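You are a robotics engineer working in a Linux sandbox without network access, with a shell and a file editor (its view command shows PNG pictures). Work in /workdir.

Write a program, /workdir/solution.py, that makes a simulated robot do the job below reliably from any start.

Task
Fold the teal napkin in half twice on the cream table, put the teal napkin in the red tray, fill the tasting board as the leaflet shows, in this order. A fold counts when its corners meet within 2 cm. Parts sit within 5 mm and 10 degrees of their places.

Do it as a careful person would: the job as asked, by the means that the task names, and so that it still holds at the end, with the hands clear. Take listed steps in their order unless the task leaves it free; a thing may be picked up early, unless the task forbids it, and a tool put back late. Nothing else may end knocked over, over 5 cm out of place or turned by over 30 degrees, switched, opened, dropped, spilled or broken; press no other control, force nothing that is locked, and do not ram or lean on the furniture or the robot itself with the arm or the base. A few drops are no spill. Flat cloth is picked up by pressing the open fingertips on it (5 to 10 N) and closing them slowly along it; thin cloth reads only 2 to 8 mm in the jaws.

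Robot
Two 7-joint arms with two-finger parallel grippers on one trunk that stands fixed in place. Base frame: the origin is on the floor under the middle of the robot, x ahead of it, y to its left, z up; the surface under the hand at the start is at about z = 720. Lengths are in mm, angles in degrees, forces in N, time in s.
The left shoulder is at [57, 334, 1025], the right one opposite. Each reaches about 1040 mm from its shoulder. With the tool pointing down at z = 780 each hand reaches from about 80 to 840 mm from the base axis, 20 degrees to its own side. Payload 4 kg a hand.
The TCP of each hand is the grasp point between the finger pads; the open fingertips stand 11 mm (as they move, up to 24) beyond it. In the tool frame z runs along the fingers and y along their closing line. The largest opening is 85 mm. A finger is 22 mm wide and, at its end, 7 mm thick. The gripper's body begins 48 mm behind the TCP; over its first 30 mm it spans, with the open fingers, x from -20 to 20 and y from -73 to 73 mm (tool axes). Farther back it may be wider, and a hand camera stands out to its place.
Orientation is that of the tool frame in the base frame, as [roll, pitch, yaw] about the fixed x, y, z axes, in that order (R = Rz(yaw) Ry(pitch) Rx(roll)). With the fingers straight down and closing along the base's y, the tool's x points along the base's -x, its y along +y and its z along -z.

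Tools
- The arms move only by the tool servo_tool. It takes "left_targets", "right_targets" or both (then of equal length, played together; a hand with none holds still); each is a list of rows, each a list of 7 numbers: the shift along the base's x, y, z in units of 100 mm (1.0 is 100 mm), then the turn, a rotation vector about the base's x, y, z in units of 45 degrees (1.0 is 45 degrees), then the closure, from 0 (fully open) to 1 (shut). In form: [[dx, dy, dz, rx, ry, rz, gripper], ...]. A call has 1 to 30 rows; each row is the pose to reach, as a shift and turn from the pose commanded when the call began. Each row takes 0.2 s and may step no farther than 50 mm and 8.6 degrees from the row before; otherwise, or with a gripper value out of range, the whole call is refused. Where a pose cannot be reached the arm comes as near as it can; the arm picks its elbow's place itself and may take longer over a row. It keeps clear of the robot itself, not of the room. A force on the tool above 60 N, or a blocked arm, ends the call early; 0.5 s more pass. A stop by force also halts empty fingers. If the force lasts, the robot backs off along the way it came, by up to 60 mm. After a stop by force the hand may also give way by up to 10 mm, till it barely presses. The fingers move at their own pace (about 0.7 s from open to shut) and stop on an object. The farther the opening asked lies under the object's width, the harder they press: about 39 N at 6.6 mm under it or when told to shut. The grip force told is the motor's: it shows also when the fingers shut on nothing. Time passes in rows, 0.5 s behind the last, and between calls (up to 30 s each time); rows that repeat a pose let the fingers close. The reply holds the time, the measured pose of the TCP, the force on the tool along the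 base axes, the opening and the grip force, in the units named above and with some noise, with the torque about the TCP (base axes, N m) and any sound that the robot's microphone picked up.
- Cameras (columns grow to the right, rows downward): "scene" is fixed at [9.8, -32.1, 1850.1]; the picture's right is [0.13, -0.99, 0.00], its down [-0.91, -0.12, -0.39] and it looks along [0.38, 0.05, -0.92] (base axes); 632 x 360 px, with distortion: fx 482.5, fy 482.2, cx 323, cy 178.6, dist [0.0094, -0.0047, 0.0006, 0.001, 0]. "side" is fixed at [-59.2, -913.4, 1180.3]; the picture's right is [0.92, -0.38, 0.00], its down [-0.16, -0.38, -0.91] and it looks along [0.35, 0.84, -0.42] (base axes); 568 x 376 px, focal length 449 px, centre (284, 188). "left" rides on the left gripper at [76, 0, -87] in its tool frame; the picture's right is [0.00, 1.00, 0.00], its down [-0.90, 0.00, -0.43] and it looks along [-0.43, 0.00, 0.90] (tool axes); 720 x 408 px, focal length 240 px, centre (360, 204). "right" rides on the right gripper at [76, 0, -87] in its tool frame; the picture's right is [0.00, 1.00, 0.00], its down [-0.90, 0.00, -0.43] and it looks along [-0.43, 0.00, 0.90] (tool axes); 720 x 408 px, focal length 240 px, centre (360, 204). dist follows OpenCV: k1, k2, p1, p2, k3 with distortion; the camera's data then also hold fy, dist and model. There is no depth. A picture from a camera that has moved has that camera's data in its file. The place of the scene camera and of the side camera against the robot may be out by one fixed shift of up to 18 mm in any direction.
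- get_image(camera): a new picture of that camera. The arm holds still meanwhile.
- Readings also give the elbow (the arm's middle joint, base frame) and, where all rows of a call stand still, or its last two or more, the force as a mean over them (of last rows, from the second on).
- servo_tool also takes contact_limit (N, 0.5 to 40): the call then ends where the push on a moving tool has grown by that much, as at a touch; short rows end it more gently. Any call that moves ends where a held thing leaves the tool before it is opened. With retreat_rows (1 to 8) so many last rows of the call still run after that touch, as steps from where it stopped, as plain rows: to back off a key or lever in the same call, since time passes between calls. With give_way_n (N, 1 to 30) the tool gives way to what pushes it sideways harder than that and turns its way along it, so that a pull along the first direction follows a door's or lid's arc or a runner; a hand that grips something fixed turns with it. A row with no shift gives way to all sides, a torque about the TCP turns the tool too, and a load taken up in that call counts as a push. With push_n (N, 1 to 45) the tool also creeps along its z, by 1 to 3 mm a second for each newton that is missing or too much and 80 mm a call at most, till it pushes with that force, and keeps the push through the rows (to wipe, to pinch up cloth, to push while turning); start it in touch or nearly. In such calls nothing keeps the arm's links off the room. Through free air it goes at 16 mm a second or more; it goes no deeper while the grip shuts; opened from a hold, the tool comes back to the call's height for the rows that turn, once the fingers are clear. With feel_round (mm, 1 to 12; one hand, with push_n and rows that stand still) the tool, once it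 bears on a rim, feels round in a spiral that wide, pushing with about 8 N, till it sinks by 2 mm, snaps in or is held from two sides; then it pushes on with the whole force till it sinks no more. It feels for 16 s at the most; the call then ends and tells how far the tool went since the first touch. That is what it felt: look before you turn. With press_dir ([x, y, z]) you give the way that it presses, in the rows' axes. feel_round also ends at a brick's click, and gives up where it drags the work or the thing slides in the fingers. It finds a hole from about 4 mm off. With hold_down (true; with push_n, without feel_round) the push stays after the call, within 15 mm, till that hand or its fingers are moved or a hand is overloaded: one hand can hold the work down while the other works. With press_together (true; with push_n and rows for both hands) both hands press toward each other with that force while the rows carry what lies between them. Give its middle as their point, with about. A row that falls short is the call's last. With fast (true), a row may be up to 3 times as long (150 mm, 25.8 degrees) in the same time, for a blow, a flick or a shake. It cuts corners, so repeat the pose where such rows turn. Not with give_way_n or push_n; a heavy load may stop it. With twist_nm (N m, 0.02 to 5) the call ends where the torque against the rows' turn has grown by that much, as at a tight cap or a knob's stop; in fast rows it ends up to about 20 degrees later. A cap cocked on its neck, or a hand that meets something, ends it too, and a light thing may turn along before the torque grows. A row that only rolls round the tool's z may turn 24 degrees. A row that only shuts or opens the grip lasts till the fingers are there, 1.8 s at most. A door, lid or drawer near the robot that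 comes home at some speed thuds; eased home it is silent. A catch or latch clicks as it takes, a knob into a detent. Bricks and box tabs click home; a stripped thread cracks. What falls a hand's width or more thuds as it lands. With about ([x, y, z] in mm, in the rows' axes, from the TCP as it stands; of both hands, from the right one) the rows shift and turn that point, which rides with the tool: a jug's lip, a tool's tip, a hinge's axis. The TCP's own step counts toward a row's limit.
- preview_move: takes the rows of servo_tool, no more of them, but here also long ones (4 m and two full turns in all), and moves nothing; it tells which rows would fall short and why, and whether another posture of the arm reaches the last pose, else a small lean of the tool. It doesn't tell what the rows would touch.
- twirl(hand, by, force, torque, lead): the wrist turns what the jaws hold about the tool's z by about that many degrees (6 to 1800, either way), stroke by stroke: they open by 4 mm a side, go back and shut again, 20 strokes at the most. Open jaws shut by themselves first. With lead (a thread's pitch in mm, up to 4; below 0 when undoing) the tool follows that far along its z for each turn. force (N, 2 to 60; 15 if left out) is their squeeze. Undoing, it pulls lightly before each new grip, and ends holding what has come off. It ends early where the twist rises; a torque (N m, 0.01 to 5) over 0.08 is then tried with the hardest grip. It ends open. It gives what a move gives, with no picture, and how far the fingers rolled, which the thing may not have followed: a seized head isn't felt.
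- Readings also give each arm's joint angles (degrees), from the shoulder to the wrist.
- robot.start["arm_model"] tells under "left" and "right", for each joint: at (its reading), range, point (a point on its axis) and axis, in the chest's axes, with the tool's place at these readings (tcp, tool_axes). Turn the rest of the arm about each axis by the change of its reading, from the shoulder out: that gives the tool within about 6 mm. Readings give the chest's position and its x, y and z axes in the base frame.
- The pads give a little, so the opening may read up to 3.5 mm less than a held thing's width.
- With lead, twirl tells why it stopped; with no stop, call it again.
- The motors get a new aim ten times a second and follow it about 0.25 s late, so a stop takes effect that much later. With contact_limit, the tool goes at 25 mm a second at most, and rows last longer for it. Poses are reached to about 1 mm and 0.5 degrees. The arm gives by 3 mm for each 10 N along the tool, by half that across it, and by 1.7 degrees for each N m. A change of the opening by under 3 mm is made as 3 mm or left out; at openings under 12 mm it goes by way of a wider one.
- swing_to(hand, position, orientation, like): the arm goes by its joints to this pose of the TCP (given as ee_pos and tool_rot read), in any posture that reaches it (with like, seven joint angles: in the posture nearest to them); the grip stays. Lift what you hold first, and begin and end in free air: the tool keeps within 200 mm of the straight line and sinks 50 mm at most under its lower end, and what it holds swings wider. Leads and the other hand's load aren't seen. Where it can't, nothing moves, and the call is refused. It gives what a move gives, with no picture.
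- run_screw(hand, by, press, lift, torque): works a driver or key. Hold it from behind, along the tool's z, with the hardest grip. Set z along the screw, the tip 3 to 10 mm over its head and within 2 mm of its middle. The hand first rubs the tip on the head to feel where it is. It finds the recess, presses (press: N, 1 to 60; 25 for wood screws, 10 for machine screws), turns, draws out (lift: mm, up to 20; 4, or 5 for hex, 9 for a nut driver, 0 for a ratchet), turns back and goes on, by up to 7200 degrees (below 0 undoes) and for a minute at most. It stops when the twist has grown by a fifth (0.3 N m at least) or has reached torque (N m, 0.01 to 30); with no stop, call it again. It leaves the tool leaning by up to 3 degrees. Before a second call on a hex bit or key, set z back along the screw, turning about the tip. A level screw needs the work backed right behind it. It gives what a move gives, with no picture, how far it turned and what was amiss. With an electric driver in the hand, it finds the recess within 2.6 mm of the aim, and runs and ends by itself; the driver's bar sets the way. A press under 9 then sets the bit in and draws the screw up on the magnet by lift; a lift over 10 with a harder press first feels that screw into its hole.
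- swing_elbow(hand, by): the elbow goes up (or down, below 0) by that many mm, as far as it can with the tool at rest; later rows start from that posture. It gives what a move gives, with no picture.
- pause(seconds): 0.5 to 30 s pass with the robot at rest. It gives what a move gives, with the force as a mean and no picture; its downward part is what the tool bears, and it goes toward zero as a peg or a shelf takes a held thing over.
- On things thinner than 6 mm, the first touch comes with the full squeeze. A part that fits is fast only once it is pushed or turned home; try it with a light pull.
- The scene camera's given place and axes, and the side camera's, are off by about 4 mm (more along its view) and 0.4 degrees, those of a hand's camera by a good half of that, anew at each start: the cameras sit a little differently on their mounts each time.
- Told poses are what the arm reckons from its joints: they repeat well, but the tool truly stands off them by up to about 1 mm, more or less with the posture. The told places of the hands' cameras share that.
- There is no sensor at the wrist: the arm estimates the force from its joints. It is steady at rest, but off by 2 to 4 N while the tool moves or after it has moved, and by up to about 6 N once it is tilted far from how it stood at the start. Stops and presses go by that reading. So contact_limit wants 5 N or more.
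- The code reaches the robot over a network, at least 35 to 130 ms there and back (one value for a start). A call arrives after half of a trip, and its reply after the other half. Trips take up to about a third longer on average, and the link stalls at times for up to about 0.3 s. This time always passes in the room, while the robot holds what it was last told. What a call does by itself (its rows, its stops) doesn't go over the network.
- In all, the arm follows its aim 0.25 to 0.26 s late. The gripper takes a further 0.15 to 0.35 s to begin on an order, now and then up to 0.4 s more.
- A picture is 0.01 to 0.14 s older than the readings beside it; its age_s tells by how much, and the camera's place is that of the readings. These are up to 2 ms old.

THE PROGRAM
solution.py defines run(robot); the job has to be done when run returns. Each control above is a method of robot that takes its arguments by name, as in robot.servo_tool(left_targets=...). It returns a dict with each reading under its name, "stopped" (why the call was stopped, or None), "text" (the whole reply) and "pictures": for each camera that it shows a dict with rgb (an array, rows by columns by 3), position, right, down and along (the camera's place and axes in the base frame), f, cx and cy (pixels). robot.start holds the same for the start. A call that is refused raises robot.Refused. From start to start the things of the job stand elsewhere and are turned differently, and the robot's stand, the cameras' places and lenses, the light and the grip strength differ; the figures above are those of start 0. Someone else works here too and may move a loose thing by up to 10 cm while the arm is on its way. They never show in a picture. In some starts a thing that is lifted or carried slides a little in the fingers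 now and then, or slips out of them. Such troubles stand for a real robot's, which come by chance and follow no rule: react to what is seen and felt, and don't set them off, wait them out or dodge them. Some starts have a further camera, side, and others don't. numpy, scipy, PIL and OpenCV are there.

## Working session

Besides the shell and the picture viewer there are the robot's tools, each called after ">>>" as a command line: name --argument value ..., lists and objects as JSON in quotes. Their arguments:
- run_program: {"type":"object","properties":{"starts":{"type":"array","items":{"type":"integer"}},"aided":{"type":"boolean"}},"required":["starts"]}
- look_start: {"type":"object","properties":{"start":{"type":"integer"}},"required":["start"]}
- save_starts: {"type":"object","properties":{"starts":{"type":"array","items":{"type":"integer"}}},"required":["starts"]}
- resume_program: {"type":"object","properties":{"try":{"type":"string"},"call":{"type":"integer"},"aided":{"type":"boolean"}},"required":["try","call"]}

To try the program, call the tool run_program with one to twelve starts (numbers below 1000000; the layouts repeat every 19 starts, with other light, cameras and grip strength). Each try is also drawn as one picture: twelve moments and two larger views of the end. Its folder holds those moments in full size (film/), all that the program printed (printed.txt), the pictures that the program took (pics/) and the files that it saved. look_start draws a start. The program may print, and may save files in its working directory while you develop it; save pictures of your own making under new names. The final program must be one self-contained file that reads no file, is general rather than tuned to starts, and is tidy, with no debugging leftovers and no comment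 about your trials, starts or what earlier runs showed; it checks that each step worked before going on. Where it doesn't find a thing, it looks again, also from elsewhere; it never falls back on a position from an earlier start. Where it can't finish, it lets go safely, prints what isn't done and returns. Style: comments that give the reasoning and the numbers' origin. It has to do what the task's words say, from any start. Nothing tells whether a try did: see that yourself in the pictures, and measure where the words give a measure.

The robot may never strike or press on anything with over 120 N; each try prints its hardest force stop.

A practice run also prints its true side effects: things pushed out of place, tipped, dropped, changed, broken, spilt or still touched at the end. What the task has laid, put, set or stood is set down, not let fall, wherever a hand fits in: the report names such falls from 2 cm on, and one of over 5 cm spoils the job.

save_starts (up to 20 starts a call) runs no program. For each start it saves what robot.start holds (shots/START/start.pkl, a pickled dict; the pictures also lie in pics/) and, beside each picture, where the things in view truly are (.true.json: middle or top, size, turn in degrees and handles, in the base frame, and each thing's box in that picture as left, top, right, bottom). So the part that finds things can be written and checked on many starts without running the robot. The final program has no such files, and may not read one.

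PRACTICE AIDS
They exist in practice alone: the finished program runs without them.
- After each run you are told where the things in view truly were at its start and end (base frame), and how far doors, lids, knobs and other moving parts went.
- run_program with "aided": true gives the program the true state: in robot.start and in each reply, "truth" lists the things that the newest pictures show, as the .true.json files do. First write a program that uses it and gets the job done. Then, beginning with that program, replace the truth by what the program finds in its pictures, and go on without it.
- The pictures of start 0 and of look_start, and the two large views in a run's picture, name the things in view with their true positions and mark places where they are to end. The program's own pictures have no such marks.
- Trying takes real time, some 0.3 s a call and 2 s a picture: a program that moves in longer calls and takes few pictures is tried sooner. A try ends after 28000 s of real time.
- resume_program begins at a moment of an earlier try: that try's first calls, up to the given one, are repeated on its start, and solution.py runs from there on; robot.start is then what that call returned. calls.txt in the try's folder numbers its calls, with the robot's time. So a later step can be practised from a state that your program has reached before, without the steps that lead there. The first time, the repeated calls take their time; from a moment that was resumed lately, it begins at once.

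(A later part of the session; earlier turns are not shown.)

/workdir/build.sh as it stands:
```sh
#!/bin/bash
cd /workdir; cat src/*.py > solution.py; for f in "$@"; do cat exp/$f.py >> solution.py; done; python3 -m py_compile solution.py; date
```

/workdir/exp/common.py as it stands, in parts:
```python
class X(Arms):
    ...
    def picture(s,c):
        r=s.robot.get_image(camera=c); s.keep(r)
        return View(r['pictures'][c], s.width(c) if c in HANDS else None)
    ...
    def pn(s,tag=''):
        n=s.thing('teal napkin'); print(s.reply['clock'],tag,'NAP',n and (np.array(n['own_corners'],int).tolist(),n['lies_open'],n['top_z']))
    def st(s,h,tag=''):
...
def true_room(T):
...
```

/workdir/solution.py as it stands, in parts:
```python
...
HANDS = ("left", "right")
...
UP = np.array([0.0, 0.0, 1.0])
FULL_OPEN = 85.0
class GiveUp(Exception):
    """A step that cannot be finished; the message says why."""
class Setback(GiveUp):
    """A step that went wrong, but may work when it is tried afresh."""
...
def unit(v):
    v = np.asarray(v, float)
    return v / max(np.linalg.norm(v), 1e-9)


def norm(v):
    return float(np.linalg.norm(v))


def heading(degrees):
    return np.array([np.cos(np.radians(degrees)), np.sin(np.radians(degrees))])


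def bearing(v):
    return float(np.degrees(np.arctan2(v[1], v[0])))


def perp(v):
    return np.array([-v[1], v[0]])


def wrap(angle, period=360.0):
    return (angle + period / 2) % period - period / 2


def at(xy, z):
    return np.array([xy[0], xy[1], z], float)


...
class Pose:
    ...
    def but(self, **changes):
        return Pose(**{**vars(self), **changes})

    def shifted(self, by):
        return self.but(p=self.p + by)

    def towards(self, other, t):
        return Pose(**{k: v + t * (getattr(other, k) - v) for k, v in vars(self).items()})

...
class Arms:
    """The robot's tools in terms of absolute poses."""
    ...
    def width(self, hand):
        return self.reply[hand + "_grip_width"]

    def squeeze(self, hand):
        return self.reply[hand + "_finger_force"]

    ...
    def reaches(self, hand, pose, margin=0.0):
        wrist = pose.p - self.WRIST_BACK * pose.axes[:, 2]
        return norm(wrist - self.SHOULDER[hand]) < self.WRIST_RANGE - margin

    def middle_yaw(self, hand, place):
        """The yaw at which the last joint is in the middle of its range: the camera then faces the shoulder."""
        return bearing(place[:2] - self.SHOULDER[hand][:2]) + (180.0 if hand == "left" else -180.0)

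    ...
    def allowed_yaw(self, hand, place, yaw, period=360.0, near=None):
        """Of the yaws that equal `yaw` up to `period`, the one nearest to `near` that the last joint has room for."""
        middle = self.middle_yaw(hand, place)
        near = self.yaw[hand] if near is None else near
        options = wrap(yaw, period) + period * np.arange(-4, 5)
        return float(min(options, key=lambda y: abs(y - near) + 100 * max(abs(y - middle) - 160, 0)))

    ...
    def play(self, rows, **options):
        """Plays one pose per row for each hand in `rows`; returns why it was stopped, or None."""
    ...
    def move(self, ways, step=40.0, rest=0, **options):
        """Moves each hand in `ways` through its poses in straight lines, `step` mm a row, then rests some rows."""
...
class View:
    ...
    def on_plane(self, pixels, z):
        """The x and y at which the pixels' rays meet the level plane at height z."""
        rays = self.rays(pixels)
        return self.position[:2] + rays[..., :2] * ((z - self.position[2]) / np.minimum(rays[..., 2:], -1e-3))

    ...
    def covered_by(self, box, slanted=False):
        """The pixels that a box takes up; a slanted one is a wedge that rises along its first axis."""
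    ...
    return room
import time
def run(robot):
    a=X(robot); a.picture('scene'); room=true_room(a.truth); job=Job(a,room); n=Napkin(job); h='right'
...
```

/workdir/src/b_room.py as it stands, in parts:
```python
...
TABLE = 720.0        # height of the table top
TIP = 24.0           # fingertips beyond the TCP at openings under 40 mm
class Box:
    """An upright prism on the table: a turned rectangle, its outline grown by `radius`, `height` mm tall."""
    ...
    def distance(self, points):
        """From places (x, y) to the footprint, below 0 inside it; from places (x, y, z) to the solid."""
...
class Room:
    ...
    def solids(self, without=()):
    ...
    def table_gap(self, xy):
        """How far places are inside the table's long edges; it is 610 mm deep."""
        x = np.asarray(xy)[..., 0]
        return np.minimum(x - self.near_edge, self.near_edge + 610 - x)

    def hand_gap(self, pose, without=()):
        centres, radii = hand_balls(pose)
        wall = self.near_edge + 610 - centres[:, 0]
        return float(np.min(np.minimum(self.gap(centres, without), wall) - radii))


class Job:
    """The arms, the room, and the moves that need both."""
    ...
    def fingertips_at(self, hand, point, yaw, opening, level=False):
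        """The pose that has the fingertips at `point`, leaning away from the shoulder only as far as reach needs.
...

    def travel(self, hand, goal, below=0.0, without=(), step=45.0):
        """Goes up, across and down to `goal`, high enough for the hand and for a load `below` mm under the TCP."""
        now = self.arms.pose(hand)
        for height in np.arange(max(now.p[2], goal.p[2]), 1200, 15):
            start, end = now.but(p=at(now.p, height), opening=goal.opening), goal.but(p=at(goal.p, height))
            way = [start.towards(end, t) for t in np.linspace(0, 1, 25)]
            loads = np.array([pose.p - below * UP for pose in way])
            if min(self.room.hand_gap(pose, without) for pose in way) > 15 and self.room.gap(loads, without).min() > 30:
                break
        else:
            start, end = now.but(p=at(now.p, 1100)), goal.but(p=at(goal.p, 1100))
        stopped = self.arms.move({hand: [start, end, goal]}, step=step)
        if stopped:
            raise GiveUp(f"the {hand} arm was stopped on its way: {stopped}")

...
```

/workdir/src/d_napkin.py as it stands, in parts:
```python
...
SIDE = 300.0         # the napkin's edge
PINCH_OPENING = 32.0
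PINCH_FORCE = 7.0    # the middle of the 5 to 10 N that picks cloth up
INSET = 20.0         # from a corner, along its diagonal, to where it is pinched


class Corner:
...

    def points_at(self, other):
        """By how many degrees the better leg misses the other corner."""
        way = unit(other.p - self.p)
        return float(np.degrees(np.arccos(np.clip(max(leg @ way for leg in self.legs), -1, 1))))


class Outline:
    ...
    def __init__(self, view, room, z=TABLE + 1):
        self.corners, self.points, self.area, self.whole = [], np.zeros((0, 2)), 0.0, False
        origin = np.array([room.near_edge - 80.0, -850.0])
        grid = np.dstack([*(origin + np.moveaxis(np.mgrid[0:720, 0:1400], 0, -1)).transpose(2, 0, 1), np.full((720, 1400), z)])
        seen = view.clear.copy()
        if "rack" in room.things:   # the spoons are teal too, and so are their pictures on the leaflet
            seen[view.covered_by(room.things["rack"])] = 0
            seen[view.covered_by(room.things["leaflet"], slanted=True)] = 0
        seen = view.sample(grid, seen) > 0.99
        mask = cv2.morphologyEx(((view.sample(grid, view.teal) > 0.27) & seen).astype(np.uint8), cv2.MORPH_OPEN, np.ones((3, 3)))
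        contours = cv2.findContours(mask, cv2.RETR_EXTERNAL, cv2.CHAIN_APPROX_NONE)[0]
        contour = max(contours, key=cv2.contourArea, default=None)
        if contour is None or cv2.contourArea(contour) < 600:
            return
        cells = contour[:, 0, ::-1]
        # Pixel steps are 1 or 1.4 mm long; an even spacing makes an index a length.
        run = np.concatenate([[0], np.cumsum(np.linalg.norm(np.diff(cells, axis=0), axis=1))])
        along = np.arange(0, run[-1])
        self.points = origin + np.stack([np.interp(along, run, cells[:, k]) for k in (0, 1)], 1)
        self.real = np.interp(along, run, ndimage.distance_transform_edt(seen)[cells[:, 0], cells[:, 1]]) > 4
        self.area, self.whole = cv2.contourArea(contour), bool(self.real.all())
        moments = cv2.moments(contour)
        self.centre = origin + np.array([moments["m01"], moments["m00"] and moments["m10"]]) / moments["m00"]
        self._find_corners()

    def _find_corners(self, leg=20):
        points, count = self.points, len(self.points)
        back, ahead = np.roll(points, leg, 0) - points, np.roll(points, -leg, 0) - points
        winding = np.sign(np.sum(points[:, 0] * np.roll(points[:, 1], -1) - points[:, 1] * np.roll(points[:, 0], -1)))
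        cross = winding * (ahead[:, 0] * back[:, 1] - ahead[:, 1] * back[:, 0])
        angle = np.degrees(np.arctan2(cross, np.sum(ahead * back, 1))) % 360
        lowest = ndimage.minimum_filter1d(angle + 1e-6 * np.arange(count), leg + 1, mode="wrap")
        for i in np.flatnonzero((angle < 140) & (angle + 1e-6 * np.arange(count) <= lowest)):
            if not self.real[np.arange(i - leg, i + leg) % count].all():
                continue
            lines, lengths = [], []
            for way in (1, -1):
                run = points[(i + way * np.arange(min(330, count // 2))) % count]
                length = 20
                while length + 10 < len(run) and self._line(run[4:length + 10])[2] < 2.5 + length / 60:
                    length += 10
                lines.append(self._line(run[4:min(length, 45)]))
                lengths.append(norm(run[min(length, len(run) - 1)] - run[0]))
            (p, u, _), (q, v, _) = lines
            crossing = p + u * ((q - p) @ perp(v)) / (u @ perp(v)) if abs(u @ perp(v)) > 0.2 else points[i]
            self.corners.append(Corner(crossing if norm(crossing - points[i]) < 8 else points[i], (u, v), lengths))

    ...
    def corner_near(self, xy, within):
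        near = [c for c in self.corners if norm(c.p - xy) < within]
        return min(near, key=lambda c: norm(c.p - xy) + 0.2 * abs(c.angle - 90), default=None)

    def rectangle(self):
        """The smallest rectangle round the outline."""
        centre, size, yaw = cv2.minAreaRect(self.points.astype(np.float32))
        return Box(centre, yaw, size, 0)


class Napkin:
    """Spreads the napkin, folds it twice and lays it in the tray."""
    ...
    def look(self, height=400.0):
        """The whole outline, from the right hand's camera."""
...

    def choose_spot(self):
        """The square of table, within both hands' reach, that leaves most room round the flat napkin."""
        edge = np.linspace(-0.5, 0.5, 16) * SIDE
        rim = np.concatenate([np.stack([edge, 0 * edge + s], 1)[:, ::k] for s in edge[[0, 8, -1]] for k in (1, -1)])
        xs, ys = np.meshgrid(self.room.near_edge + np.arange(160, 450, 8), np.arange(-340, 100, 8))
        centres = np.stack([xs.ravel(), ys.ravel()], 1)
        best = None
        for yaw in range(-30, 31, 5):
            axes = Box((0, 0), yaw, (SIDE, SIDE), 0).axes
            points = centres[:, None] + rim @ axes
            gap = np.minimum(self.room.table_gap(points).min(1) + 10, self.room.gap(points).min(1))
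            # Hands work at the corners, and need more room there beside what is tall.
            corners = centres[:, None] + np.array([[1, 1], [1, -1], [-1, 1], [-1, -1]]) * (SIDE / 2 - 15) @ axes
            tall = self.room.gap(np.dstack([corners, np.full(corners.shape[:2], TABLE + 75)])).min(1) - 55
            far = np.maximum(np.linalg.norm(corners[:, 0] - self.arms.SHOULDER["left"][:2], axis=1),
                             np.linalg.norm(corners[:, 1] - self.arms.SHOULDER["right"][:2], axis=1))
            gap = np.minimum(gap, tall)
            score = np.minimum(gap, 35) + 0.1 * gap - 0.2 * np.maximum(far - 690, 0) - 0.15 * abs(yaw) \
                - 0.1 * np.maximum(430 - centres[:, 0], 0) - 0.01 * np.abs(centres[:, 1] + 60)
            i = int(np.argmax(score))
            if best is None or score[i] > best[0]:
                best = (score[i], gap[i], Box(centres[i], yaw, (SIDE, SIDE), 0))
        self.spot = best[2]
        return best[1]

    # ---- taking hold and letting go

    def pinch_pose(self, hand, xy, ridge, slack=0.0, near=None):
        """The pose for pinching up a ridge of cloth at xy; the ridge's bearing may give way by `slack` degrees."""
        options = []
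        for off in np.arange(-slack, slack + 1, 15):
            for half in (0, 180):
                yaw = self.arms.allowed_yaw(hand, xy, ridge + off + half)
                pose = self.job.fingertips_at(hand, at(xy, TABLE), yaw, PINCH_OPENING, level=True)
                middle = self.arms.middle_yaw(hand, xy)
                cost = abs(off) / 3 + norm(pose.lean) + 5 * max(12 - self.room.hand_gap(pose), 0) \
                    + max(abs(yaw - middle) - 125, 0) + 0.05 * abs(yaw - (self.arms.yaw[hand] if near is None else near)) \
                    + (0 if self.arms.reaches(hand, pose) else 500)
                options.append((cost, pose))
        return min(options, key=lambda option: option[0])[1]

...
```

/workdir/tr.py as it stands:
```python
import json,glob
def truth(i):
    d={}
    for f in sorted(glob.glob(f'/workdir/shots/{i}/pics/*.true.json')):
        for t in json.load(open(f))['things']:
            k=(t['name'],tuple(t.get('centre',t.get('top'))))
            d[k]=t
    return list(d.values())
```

View /workdir/view/m.png

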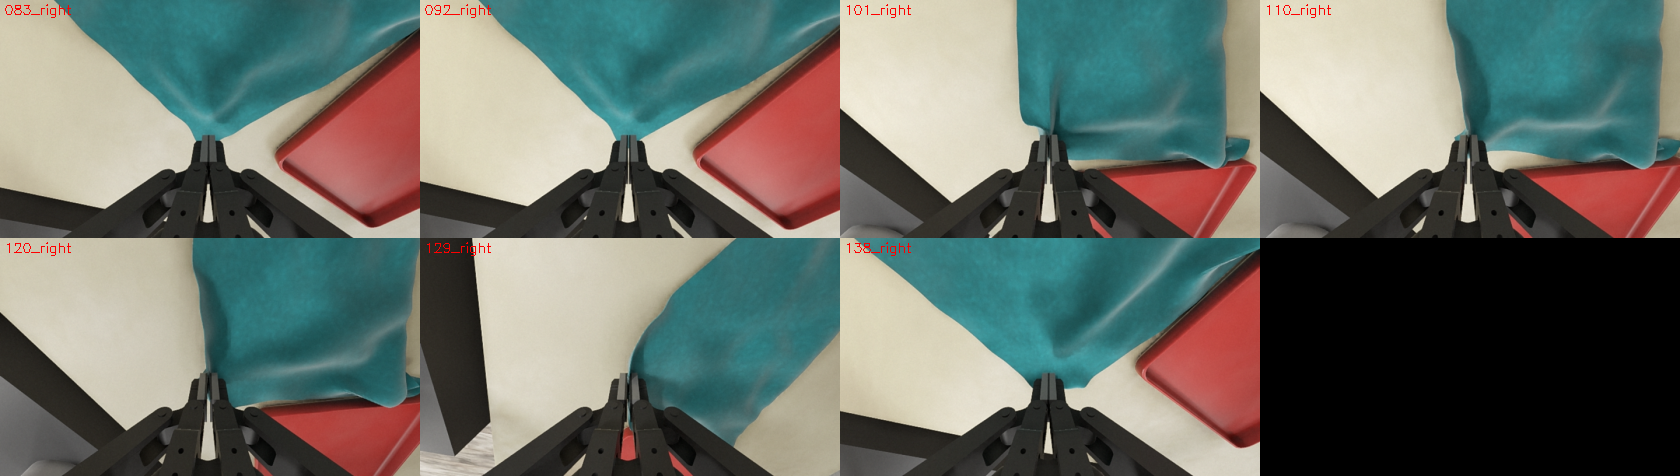

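```bash
cd /workdir; python3 - <<'E'
s=open('src/b_room.py').read()
a=s.index('        for height in np.arange(max(now.p[2]'); b=s.index('        stopped = self.arms.move({hand: [start, end, goal]}')
s=s[:a]+'''        start, end = now.but(p=at(now.p, 0), opening=goal.opening), goal.but(p=at(goal.p, 0))
        way = [start.towards(end, t) for t in np.linspace(0, 1, 25)]
        centres, radii = map(np.concatenate, zip(*map(hand_balls, way)))
        centres = np.concatenate([centres, [pose.p - below * UP for pose in way]])
        radii = np.concatenate([radii, np.full(len(way), load_radius)])
        height = max(now.p[2], goal.p[2])
        while height < 1080 and np.min(self.room.gap(centres + height * UP, without) - radii) < 15:
            height += 10
        start, end = start.shifted(height * UP), end.shifted(height * UP)
'''+s[b:]
s=s.replace("def travel(self, hand, goal, below=0.0, without=(), step=45.0):","def travel(self, hand, goal, below=0.0, load_radius=0.0, without=(), step=45.0):")
open('src/b_room.py','w').write(s)

s=open('src/d_napkin.py').read()
a=s.index('        origin = np.array([room.near_edge'); b=s.index('    def _find_corners')
s=s[:a]+'''        seen = view.clear > 0
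        if "rack" in room.things:   # the spoons are teal too, and so are their pictures on the leaflet
            seen &= ~view.covered_by(room.things["rack"]) & ~view.covered_by(room.things["leaflet"], slanted=True)
        # Traced at three times the picture's size, the edge is good to a fraction of a pixel.
        large = cv2.resize(np.where(seen, view.teal, 0).astype(np.float32), None, fx=3, fy=3, interpolation=cv2.INTER_LINEAR)
        mask = cv2.morphologyEx((large > 0.27).astype(np.uint8), cv2.MORPH_OPEN, np.ones((3, 3)))
        contour = max(cv2.findContours(mask, cv2.RETR_EXTERNAL, cv2.CHAIN_APPROX_NONE)[0], key=cv2.contourArea, default=None)
        if contour is None or cv2.contourArea(contour) < 9 * 250:
            return
        pixels = (contour[:, 0] - 1) / 3
        places = ndimage.gaussian_filter1d(view.on_plane(pixels, z), 1.5, axis=0, mode="wrap")
        # At a spacing of 1 mm an index is a length.
        run = np.concatenate([[0], np.cumsum(np.linalg.norm(np.diff(places, axis=0), axis=1))])
        along = np.arange(0, min(run[-1], 4000))
        self.points = np.stack([np.interp(along, run, places[:, k]) for k in (0, 1)], 1)
        inside = ndimage.binary_erosion(seen, iterations=3)[tuple(np.round(pixels[:, ::-1]).astype(int).T)]
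        self.real = np.interp(along, run, inside) > 0.99   # False where the view ends rather than the napkin
        moments = cv2.moments(self.points.astype(np.float32))
        self.area, self.whole = moments["m00"], bool(self.real.all())
        self.centre = np.array([moments["m10"], moments["m01"]]) / self.area
        self._find_corners()

'''+s[b:]
s=s.replace('''INSET = 20.0         # from a corner, along its diagonal, to where it is pinched
''','''# A corner is pinched into a ridge along one of its edges; one along the diagonal tends to slide out.
ALONG_RIDGE = 14.0   # from the corner along that edge: half a finger's width and 3 mm
ACROSS_RIDGE = 18.0  # and in from the edge: the outer fingertip stands on the hem
SPRING_BACK = 11.0   # let go, the ridge flattens and pushes the hem this much farther out
''')
s=s.replace('''    def points_at(self, other):''','''    def grip(self, k):
        """Where to pinch, for a ridge along leg k."""
        leg = self.legs[k]
        inside = perp(leg) * np.sign(perp(leg) @ self.inward)
        sharpness = max(90 - self.angle, 0) / 3
        return self.p + (ALONG_RIDGE + sharpness) * leg + ACROSS_RIDGE * inside

    def leg_towards(self, xy):
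        return int(np.argmax([leg @ (xy[:2] - self.p) for leg in self.legs]))

    def points_at(self, other):''')
a=s.index('    def choose_spot'); b=s.index('    # ---- taking hold')
s=s[:a]+'''    def choose_spot(self):
        """The square of table, within both hands' reach, that leaves most room for folding; gives that room in mm.

        The near half, which stays on the table, must be free. The far half is only trailed and lifted again, so it
        may pass over the tray's rim.
        """
        cell, origin = 4.0, np.array([0.0, -620.0])
        grid = origin + cell * np.moveaxis(np.mgrid[0:270, 0:250], 0, -1)
        low = np.minimum(self.room.gap(grid), self.room.table_gap(grid) + 10)
        high = np.minimum(self.room.gap(grid, without=["tray"]), self.room.gap(grid) + 60)
        hand = self.room.gap(np.dstack([grid, np.full(grid.shape[:2], TABLE + 105)])) - 55
        xs, ys = np.meshgrid(self.room.near_edge + np.arange(160, 450, 8), np.arange(-340, 100, 8))
        centres = np.stack([xs.ravel(), ys.ravel()], 1)

        def least(field, axes, xs, ys):
            points = centres[:, None] + np.stack(np.meshgrid(xs, ys), -1).reshape(-1, 2) @ axes
            cells = np.round((points - origin) / cell).astype(int)
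            return field[cells[..., 0], cells[..., 1]].min(1)

        best, half, across = None, SIDE / 2, np.linspace(-SIDE / 2, SIDE / 2, 21)
        for yaw in range(-30, 31, 5):
            axes = Box((0, 0), yaw, (SIDE, SIDE), 0).axes
            gap = np.min([least(low, axes, np.linspace(-half, 10, 12), across),
                          least(high, axes, np.linspace(10, half - 20, 8), across),
                          least(hand, axes, np.linspace(-half, half - 25, 8), [15 - half, half - 15])], axis=0)
            far = np.max([np.linalg.norm(centres + [half - 25, side * half] @ axes - self.arms.SHOULDER[name][:2], axis=1)
                          for name, side in zip(HANDS, (1, -1))], axis=0)
            score = np.minimum(gap, 35) + 0.1 * gap - 0.2 * np.maximum(far - 720, 0) - 0.25 * abs(yaw) \\
                - 0.15 * np.maximum(450 - centres[:, 0], 0) - 0.01 * np.abs(centres[:, 1] + 60)
            i = int(np.argmax(score))
            if best is None or score[i] > best[0]:
                best = (score[i], gap[i], Box(centres[i], yaw, (SIDE, SIDE), 0))
        self.spot = best[2]
        return best[1]

'''+s[b:]
a=s.index('    def pinch_pose')
s=s[:a]+'''    def pinch_pose(self, hand, grips, near=None):
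        """Of the grips (place, bearing of the ridge), the pose that has most room and strains the arm least."""
        options = []
        for rank, (xy, ridge) in enumerate(grips):
            for half in (0, 180):
                yaw = self.arms.allowed_yaw(hand, xy, ridge + half)
                pose = self.job.fingertips_at(hand, at(xy, TABLE), yaw, PINCH_OPENING, level=True)
                cost = 10 * rank + norm(pose.lean) + 5 * max(10 - self.room.hand_gap(pose), 0) \\
                    + max(abs(yaw - self.arms.middle_yaw(hand, xy)) - 125, 0) + 100 * (abs(wrap(yaw - ridge, 180)) > 1) \\
                    + 0.05 * abs(yaw - (self.arms.yaw[hand] if near is None else near)) + 500 * (not self.arms.reaches(hand, pose))
                options.append((cost, rank, pose))
        return min(options, key=lambda option: option[0])[1:]

    def pinch(self, hand, pose):
        """Presses the open fingertips on the cloth and shuts them along it."""
        t0 = self.arms.reply['clock']
        self.arms.move({hand: pose.shifted(6 * UP)}, step=30)
        self.arms.move({hand: pose.shifted(-8 * UP)}, step=4, contact_limit=5)
        now = self.arms.pose(hand)
        self.arms.play({hand: [now.but(opening=o) for o in (pose.opening, pose.opening / 2, 0, 0)]},
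                       push_n=PINCH_FORCE, press_dir=[0, 0, -1])
        # Friction on the table slows the fingers, and the squeeze takes a moment to build up.
        for attempt in range(4):
            print('   sq', self.arms.width(hand), self.arms.squeeze(hand))
            if self.arms.squeeze(hand) > 15:
                break
            self.arms.move({hand: self.arms.pose(hand).shifted(0.4 * UP)}, rest=2)
        print('  pinch', hand, now.p, 'w', self.arms.width(hand), self.arms.squeeze(hand), 'dt', round(self.arms.reply['clock'] - t0, 1), round(now.yaw), now.lean.round())
        if not self.holds(hand):
            raise Setback("the fingers shut on no cloth")

    def holds(self, hand):
        return self.arms.width(hand) > 0.9   # empty jaws read 0.0, a layer of cloth about 1 mm

    def tips(self, hand):
        pose = self.arms.pose(hand)
        return pose.p + TIP * pose.axes[:, 2]

    def carry(self, ways, turn=None, step=30.0, rest=0):
        """Leads the fingertips of the hands in `ways` through their points, turning each by `turn` degrees in all."""
        poses = {}
        for hand, points in ways.items():
            first = self.arms.pose(hand).yaw
            yaws = np.linspace(first, first + (turn or {}).get(hand, 0.0), len(points) + 1)[1:]
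            poses[hand] = [self.job.fingertips_at(hand, np.array(p, float), yaw, 0.0) for p, yaw in zip(points, yaws)]
        stopped = self.arms.move(poses, step=step, rest=rest)
        if stopped or not all(self.holds(hand) for hand in ways):
            raise Setback(stopped or "the napkin slipped from the fingers")

    def let_go(self, hands):
        now = {hand: self.arms.pose(hand).but(opening=PINCH_OPENING + 6) for hand in hands}
        self.arms.move(now, rest=2)
        self.arms.move({hand: pose.shifted(70 * UP) for hand, pose in now.items()}, step=18)

    def floor(self, xy):
        """The lowest height at which opening fingers stay clear of what stands at xy."""
        return max([TABLE + 4] + [TABLE + box.height + 6 for box in self.room.solids() if box.distance(np.array(xy[:2])) < 38])

    def take_corner(self, hand, corner, towards=None):
        """Finds a corner again from close by and pinches it, along the leg that points `towards` a place if given."""
        legs = [corner.leg_towards(towards)] if towards is not None else np.argsort(corner.lengths)[::-1]
        rank, pose = self.pinch_pose(hand, [(corner.grip(k), bearing(corner.legs[k])) for k in legs])
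        leg = corner.legs[legs[rank]]
        self.job.travel(hand, pose.shifted(100 * UP))
        again = self.outline(hand).corner_near(corner.p, 25)
        if again is None:
            raise Setback("the napkin's corner is no longer where it was")
        self.pinch(hand, pose.shifted(at(again.grip(again.leg_towards(again.p + leg)) - corner.grip(legs[rank]), 0)))
        return again

    # ---- spreading

    def hang_and_drag(self, corner):
        """Lifts the napkin by a corner and trails it over the table, where it lies as a pleated fan."""
        self.take_corner("right", corner)
        here, spot = self.tips("right"), self.spot
        high = TABLE + np.sqrt(2) * SIDE + 15
        start, end = spot.place([-30, 110]), spot.place([-30, -245])
        turn = self.arms.allowed_yaw("right", end, spot.yaw - 90, 180, -120) - self.arms.pose("right").yaw
        self.carry({"right": [at(here, TABLE + 50), at(self.centre, TABLE + 220), at(self.centre, high), at(start, high)]},
                   {"right": turn}, rest=3)
        self.carry({"right": [at(spot.place([-30, 80]), high - 40), at(spot.place([-30, -200]), TABLE + 120), at(end, TABLE + 100)]}, step=25)

    @staticmethod
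    def hem_grips(outline, held):
        """Places on the fan's far hem, as near to a neighbour of the held corner as the outline shows.

        Every ray from the held corner is straight, so along the hem the distance from it falls from 424 mm at the
        opposite corner to 300 mm at the neighbours.
        """
        far = sorted((c for c in outline.corners if norm(at(c.p, TABLE) - held) > SIDE - 50), key=lambda c: norm(c.p - held[:2]))
        if not far:
            raise Setback("the napkin did not trail out")
        for corner in far[:-1]:
            if min(corner.lengths) > 26 and corner.angle < 130 and norm(corner.p - far[-1].p) > 70:
                k = corner.leg_towards(held)
                return [(corner.grip(i), bearing(corner.legs[i])) for i in (k, 1 - k)]
        tail = far[-1]
        k = int(np.argmax(tail.lengths))
        place = tail.grip(k) + tail.legs[k] * max(tail.lengths[k] - 35, 40)
        return [(place, bearing(tail.legs[k])), (place, bearing(tail.legs[k]) + 90)]

    def open_out(self, corner):
        """Turns a heap into a shape that shows two neighbouring corners.

        Stretched between a corner and a place on the far hem, the cloth falls into two flat flaps of unequal size;
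        the larger one stands out beyond the smaller with two single-layer corners.
        """
        self.hang_and_drag(corner)
        spot, held = self.spot, self.tips("right")
        self.job.travel("left", self.job.fingertips_at("left", at(spot.place([-10, 40]), TABLE + 200), 180, FULL_OPEN))
        outline = self.outline("left")
        print('   fan', [(c.p.round().tolist(), round(norm(at(c.p, TABLE) - held)), round(c.angle), np.round(c.lengths).tolist()) for c in outline.corners])
        self.arms.pn('fan')
        pose = self.pinch_pose("left", self.hem_grips(outline, held))[1]
        self.job.travel("left", pose.shifted(70 * UP))
        self.pinch("left", pose)
        span = norm(self.tips("left") - held) + 3
        # Beyond a grip on the hem, the opposite corner stands out sideways.
        overhang = np.clip(0.9 * (span - SIDE + 35), 0, 75)
        print('span', span)
        self.trail({"left": 135 - overhang, "right": 135 - overhang - span}, 90)
        self.set_down()

    def trail(self, sides, last):
        """Lifts the napkin with both hands, at `sides` across the spot, and trails it away from the robot to `last`."""
        spot, span = self.spot, sides["left"] - sides["right"]
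        now = {hand: self.tips(hand) for hand in HANDS}
        middle, way = (now["left"] + now["right"])[:2] / 2, bearing(now["left"] - now["right"])
        first = max(last - SIDE - 25, 265 - spot.centre[0])
        start, turn = spot.place([first, (sides["left"] + sides["right"]) / 2]), spot.yaw + 90 - way
        body = (middle + self.centre) / 2
        rise = max(now["left"][2], now["right"][2]) - TABLE + 40
        course = [(middle, 0, rise), (body, 0, 220), (body, 0.1 * turn, SIDE + 30)]
        course += [(body + t * (start - body), t * turn, SIDE + 30) for t in (0.4, 0.7, 1)]
        ways = {hand: [at(xy + sign * span / 2 * heading(way + a), TABLE + z) for xy, a, z in course] for hand, sign in zip(HANDS, (1, -1))}
        yaws = {hand: self.arms.pose(hand).yaw for hand in HANDS}
        self.carry(ways, {hand: self.arms.allowed_yaw(hand, ways[hand][-1], yaws[hand] + turn, 10, yaws[hand] + turn) - yaws[hand] for hand in HANDS}, rest=4)
        course = [(first + 35, SIDE - 35), (last - 25, 60), (last, 45)]
        self.carry({hand: [at(spot.place([x, side]), TABLE + z) for x, z in course] for hand, side in sides.items()}, step=25)
        self.centre = spot.place([last - SIDE / 2, 0])

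    def set_down(self):
        ends = {hand: self.tips(hand)[:2] + 15 * self.spot.axes[0] for hand in HANDS}
        self.carry({hand: [at(end, self.floor(end))] for hand, end in ends.items()}, step=20)
        self.let_go(HANDS)

    def neighbours(self, outline):
        """The best two corners that are the ends of one edge, the left hand's first, and whether both lie cleanly."""
        pairs = []
        for a in outline.corners:
            for b in outline.corners:
                way = a.p - b.p
                if way[1] <= 0 or not SIDE - 50 < norm(way) < SIDE + 15:
                    continue
                faults = [abs(a.angle - 90), abs(b.angle - 90), a.points_at(b), b.points_at(a)]
                if max(faults) < 28:
                    clean = max(faults) < 13 and norm(way) > SIDE - 14 and min(a.lengths + b.lengths) > 40
                    cost = sum(faults) + abs(norm(way) - SIDE) + 0.5 * abs(bearing(way) - 90) + 0.1 * (a.p + b.p)[0] - 40 * clean
                    pairs.append((cost, a, b, clean))
        return min(pairs, key=lambda pair: pair[0])[1:] if pairs else None

    def first_fold(self, left, right, clean):
        """Trails the napkin flat by two neighbouring corners, then brings them back onto the other two."""
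        left = self.take_corner("left", left, right.p)
        right = self.take_corner("right", right, left.p)
        half = norm((self.tips("left") - self.tips("right"))[:2]) / 2 + 2
        spot, sides = self.spot, {"left": half, "right": -half}
        self.trail(sides, 115)
        self.arms.pn('trailed')
        if not clean:
            return self.set_down()
        course = [(80, 80), (35, 110), (-20, 110), (-60, 90)]
        self.carry({hand: [at(spot.place([x, side]), TABLE + z) for x, z in course] for hand, side in sides.items()}, step=20)
        corners = {}
        for hand, side in sides.items():
            corners[hand] = self.outline(hand).corner_near(spot.place([-SIDE / 2, np.sign(side) * SIDE / 2]), 60)
            c = corners[hand]
            print(hand, 'bottom', c and (c.p, c.angle, c.lengths))
        self.arms.pn('mid')
        if None in corners.values():
            raise Setback("the napkin's near corners do not show")
        across = unit(corners["left"].p - corners["right"].p)
        middle = (corners["left"].p + corners["right"].p) / 2 - perp(across) * (ACROSS_RIDGE + SPRING_BACK)
        ends = {hand: middle + side * across for hand, side in sides.items()}
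        self.carry({hand: [at(end - 20 * perp(across), TABLE + 45), at(end, TABLE + 14), at(end, TABLE + 6)] for hand, end in ends.items()}, step=15)
        for hand in HANDS: self.arms.picture(hand)
        self.arms.pn('down')
        self.let_go(HANDS)
        self.centre = spot.place([-SIDE / 4, 0])

    def is_half(self, outline):
        box = outline.rectangle()
        return abs(min(box.size) - 150) < 25 and abs(max(box.size) - 300) < 25 and outline.area > 0.85 * np.prod(box.size)

    def spread(self):
        for attempt in range(4):
            outline = self.look()
            self.arms.pn(f'look area {outline.area:.0f} {outline.whole} {outline.rectangle().size.round()}')
            print('   corners', [(c.p.round().tolist(), round(c.angle), np.round(c.lengths).tolist()) for c in outline.corners if c.angle < 125])
            if self.is_half(outline):
                return outline
            pair = self.neighbours(outline)
            try:
                if pair:
                    self.first_fold(*pair)
                else:
                    self.open_out(max(outline.corners, key=lambda c: min(min(c.lengths), 40) - abs(c.angle - 85) + self.sticks_out(outline, c)))
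            except Setback as why:
                print(why)
                self.let_go(HANDS)
        raise GiveUp("the napkin would not lie flat")

    @staticmethod
    def sticks_out(outline, corner):
        return 0.7 * norm(corner.p - outline.centre)
'''
open('src/d_napkin.py','w').write(s)
s=open('exp/common.py').read()
s=s.replace("print(s.reply['clock'],tag,","print(s.reply['clock'],time.strftime('%M:%S'),tag,").replace("class X","import time\nclass X")
open('exp/common.py','w').write(s)
E
./build.sh common e4; python3 -c "
from solution import *
from tr import truth
import time
for i in range(19):
    T={t['name']:t for t in truth(i)}; room=true_room(T)
    class A: SHOULDER=Arms.SHOULDER
    n=Napkin(Job(A,room)); t=time.time(); g=n.choose_spot(); s=n.spot
    for k in('vanilla','strawberry','chocolate'): room.things.pop(k,0)
    g2=n.choose_spot()
    print(i,room.near_edge,round(g),s.centre,s.yaw,'| no tasters',round(g2),n.spot.centre,n.spot.yaw,round(time.time()-t,1))
"
```

```text
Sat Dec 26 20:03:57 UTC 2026
0 200.0 38 [ 648. -164.] 15.0 | no tasters 38 [ 648. -164.] 15.0 0.9
1 350.0 30 [ 526. -268.] 0.0 | no tasters 41 [ 534. -196.] 0.0 1.0
2 350.0 19 [ 510. -140.] 0.0 | no tasters 35 [526. -76.] 0.0 1.0
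3 200.0 10 [ 360. -116.] 0.0 | no tasters 20 [ 448. -124.] -20.0 0.9
4 250.0 33 [ 698. -108.] 25.0 | no tasters 15 [466.  12.] 30.0 0.9
5 250.0 38 [ 682. -100.] 10.0 | no tasters 28 [442. -60.] -10.0 1.0
6 250.0 29 [ 450. -108.] 0.0 | no tasters 58 [450. -20.] 0.0 1.0
7 250.0 20 [ 450. -124.] -5.0 | no tasters 31 [450. -76.] 0.0 1.0
8 200.0 10 [ 392. -132.] -20.0 | no tasters 29 [ 416. -100.] -10.0 1.0
9 350.0 -4 [ 510. -100.] -10.0 | no tasters 15 [542. -36.] -15.0 0.9
10 350.0 28 [ 518. -180.] 0.0 | no tasters 28 [ 518. -180.] 0.0 0.9
11 300.0 6 [ 460. -108.] -5.0 | no tasters 6 [ 460. -108.] -5.0 0.9
12 200.0 30 [384. -52.] -5.0 | no tasters 30 [384. -52.] -5.0 0.9
13 200.0 21 [ 648. -156.] 30.0 | no tasters 15 [ 400. -132.] -15.0 0.9
14 200.0 42 [ 568. -148.] 0.0 | no tasters 44 [ 456. -140.] 0.0 0.9
15 200.0 30 [ 376. -228.] 0.0 | no tasters 30 [ 424. -172.] -15.0 0.8
16 300.0 30 [ 492. -140.] -10.0 | no tasters 30 [ 492. -140.] -10.0 0.9
17 350.0 9 [ 518. -188.] -5.0 | no tasters 19 [ 534. -148.] -10.0 0.9
18 250.0 20 [ 410. -140.] 0.0 | no tasters 29 [ 450. -100.] 0.0 0.9
```

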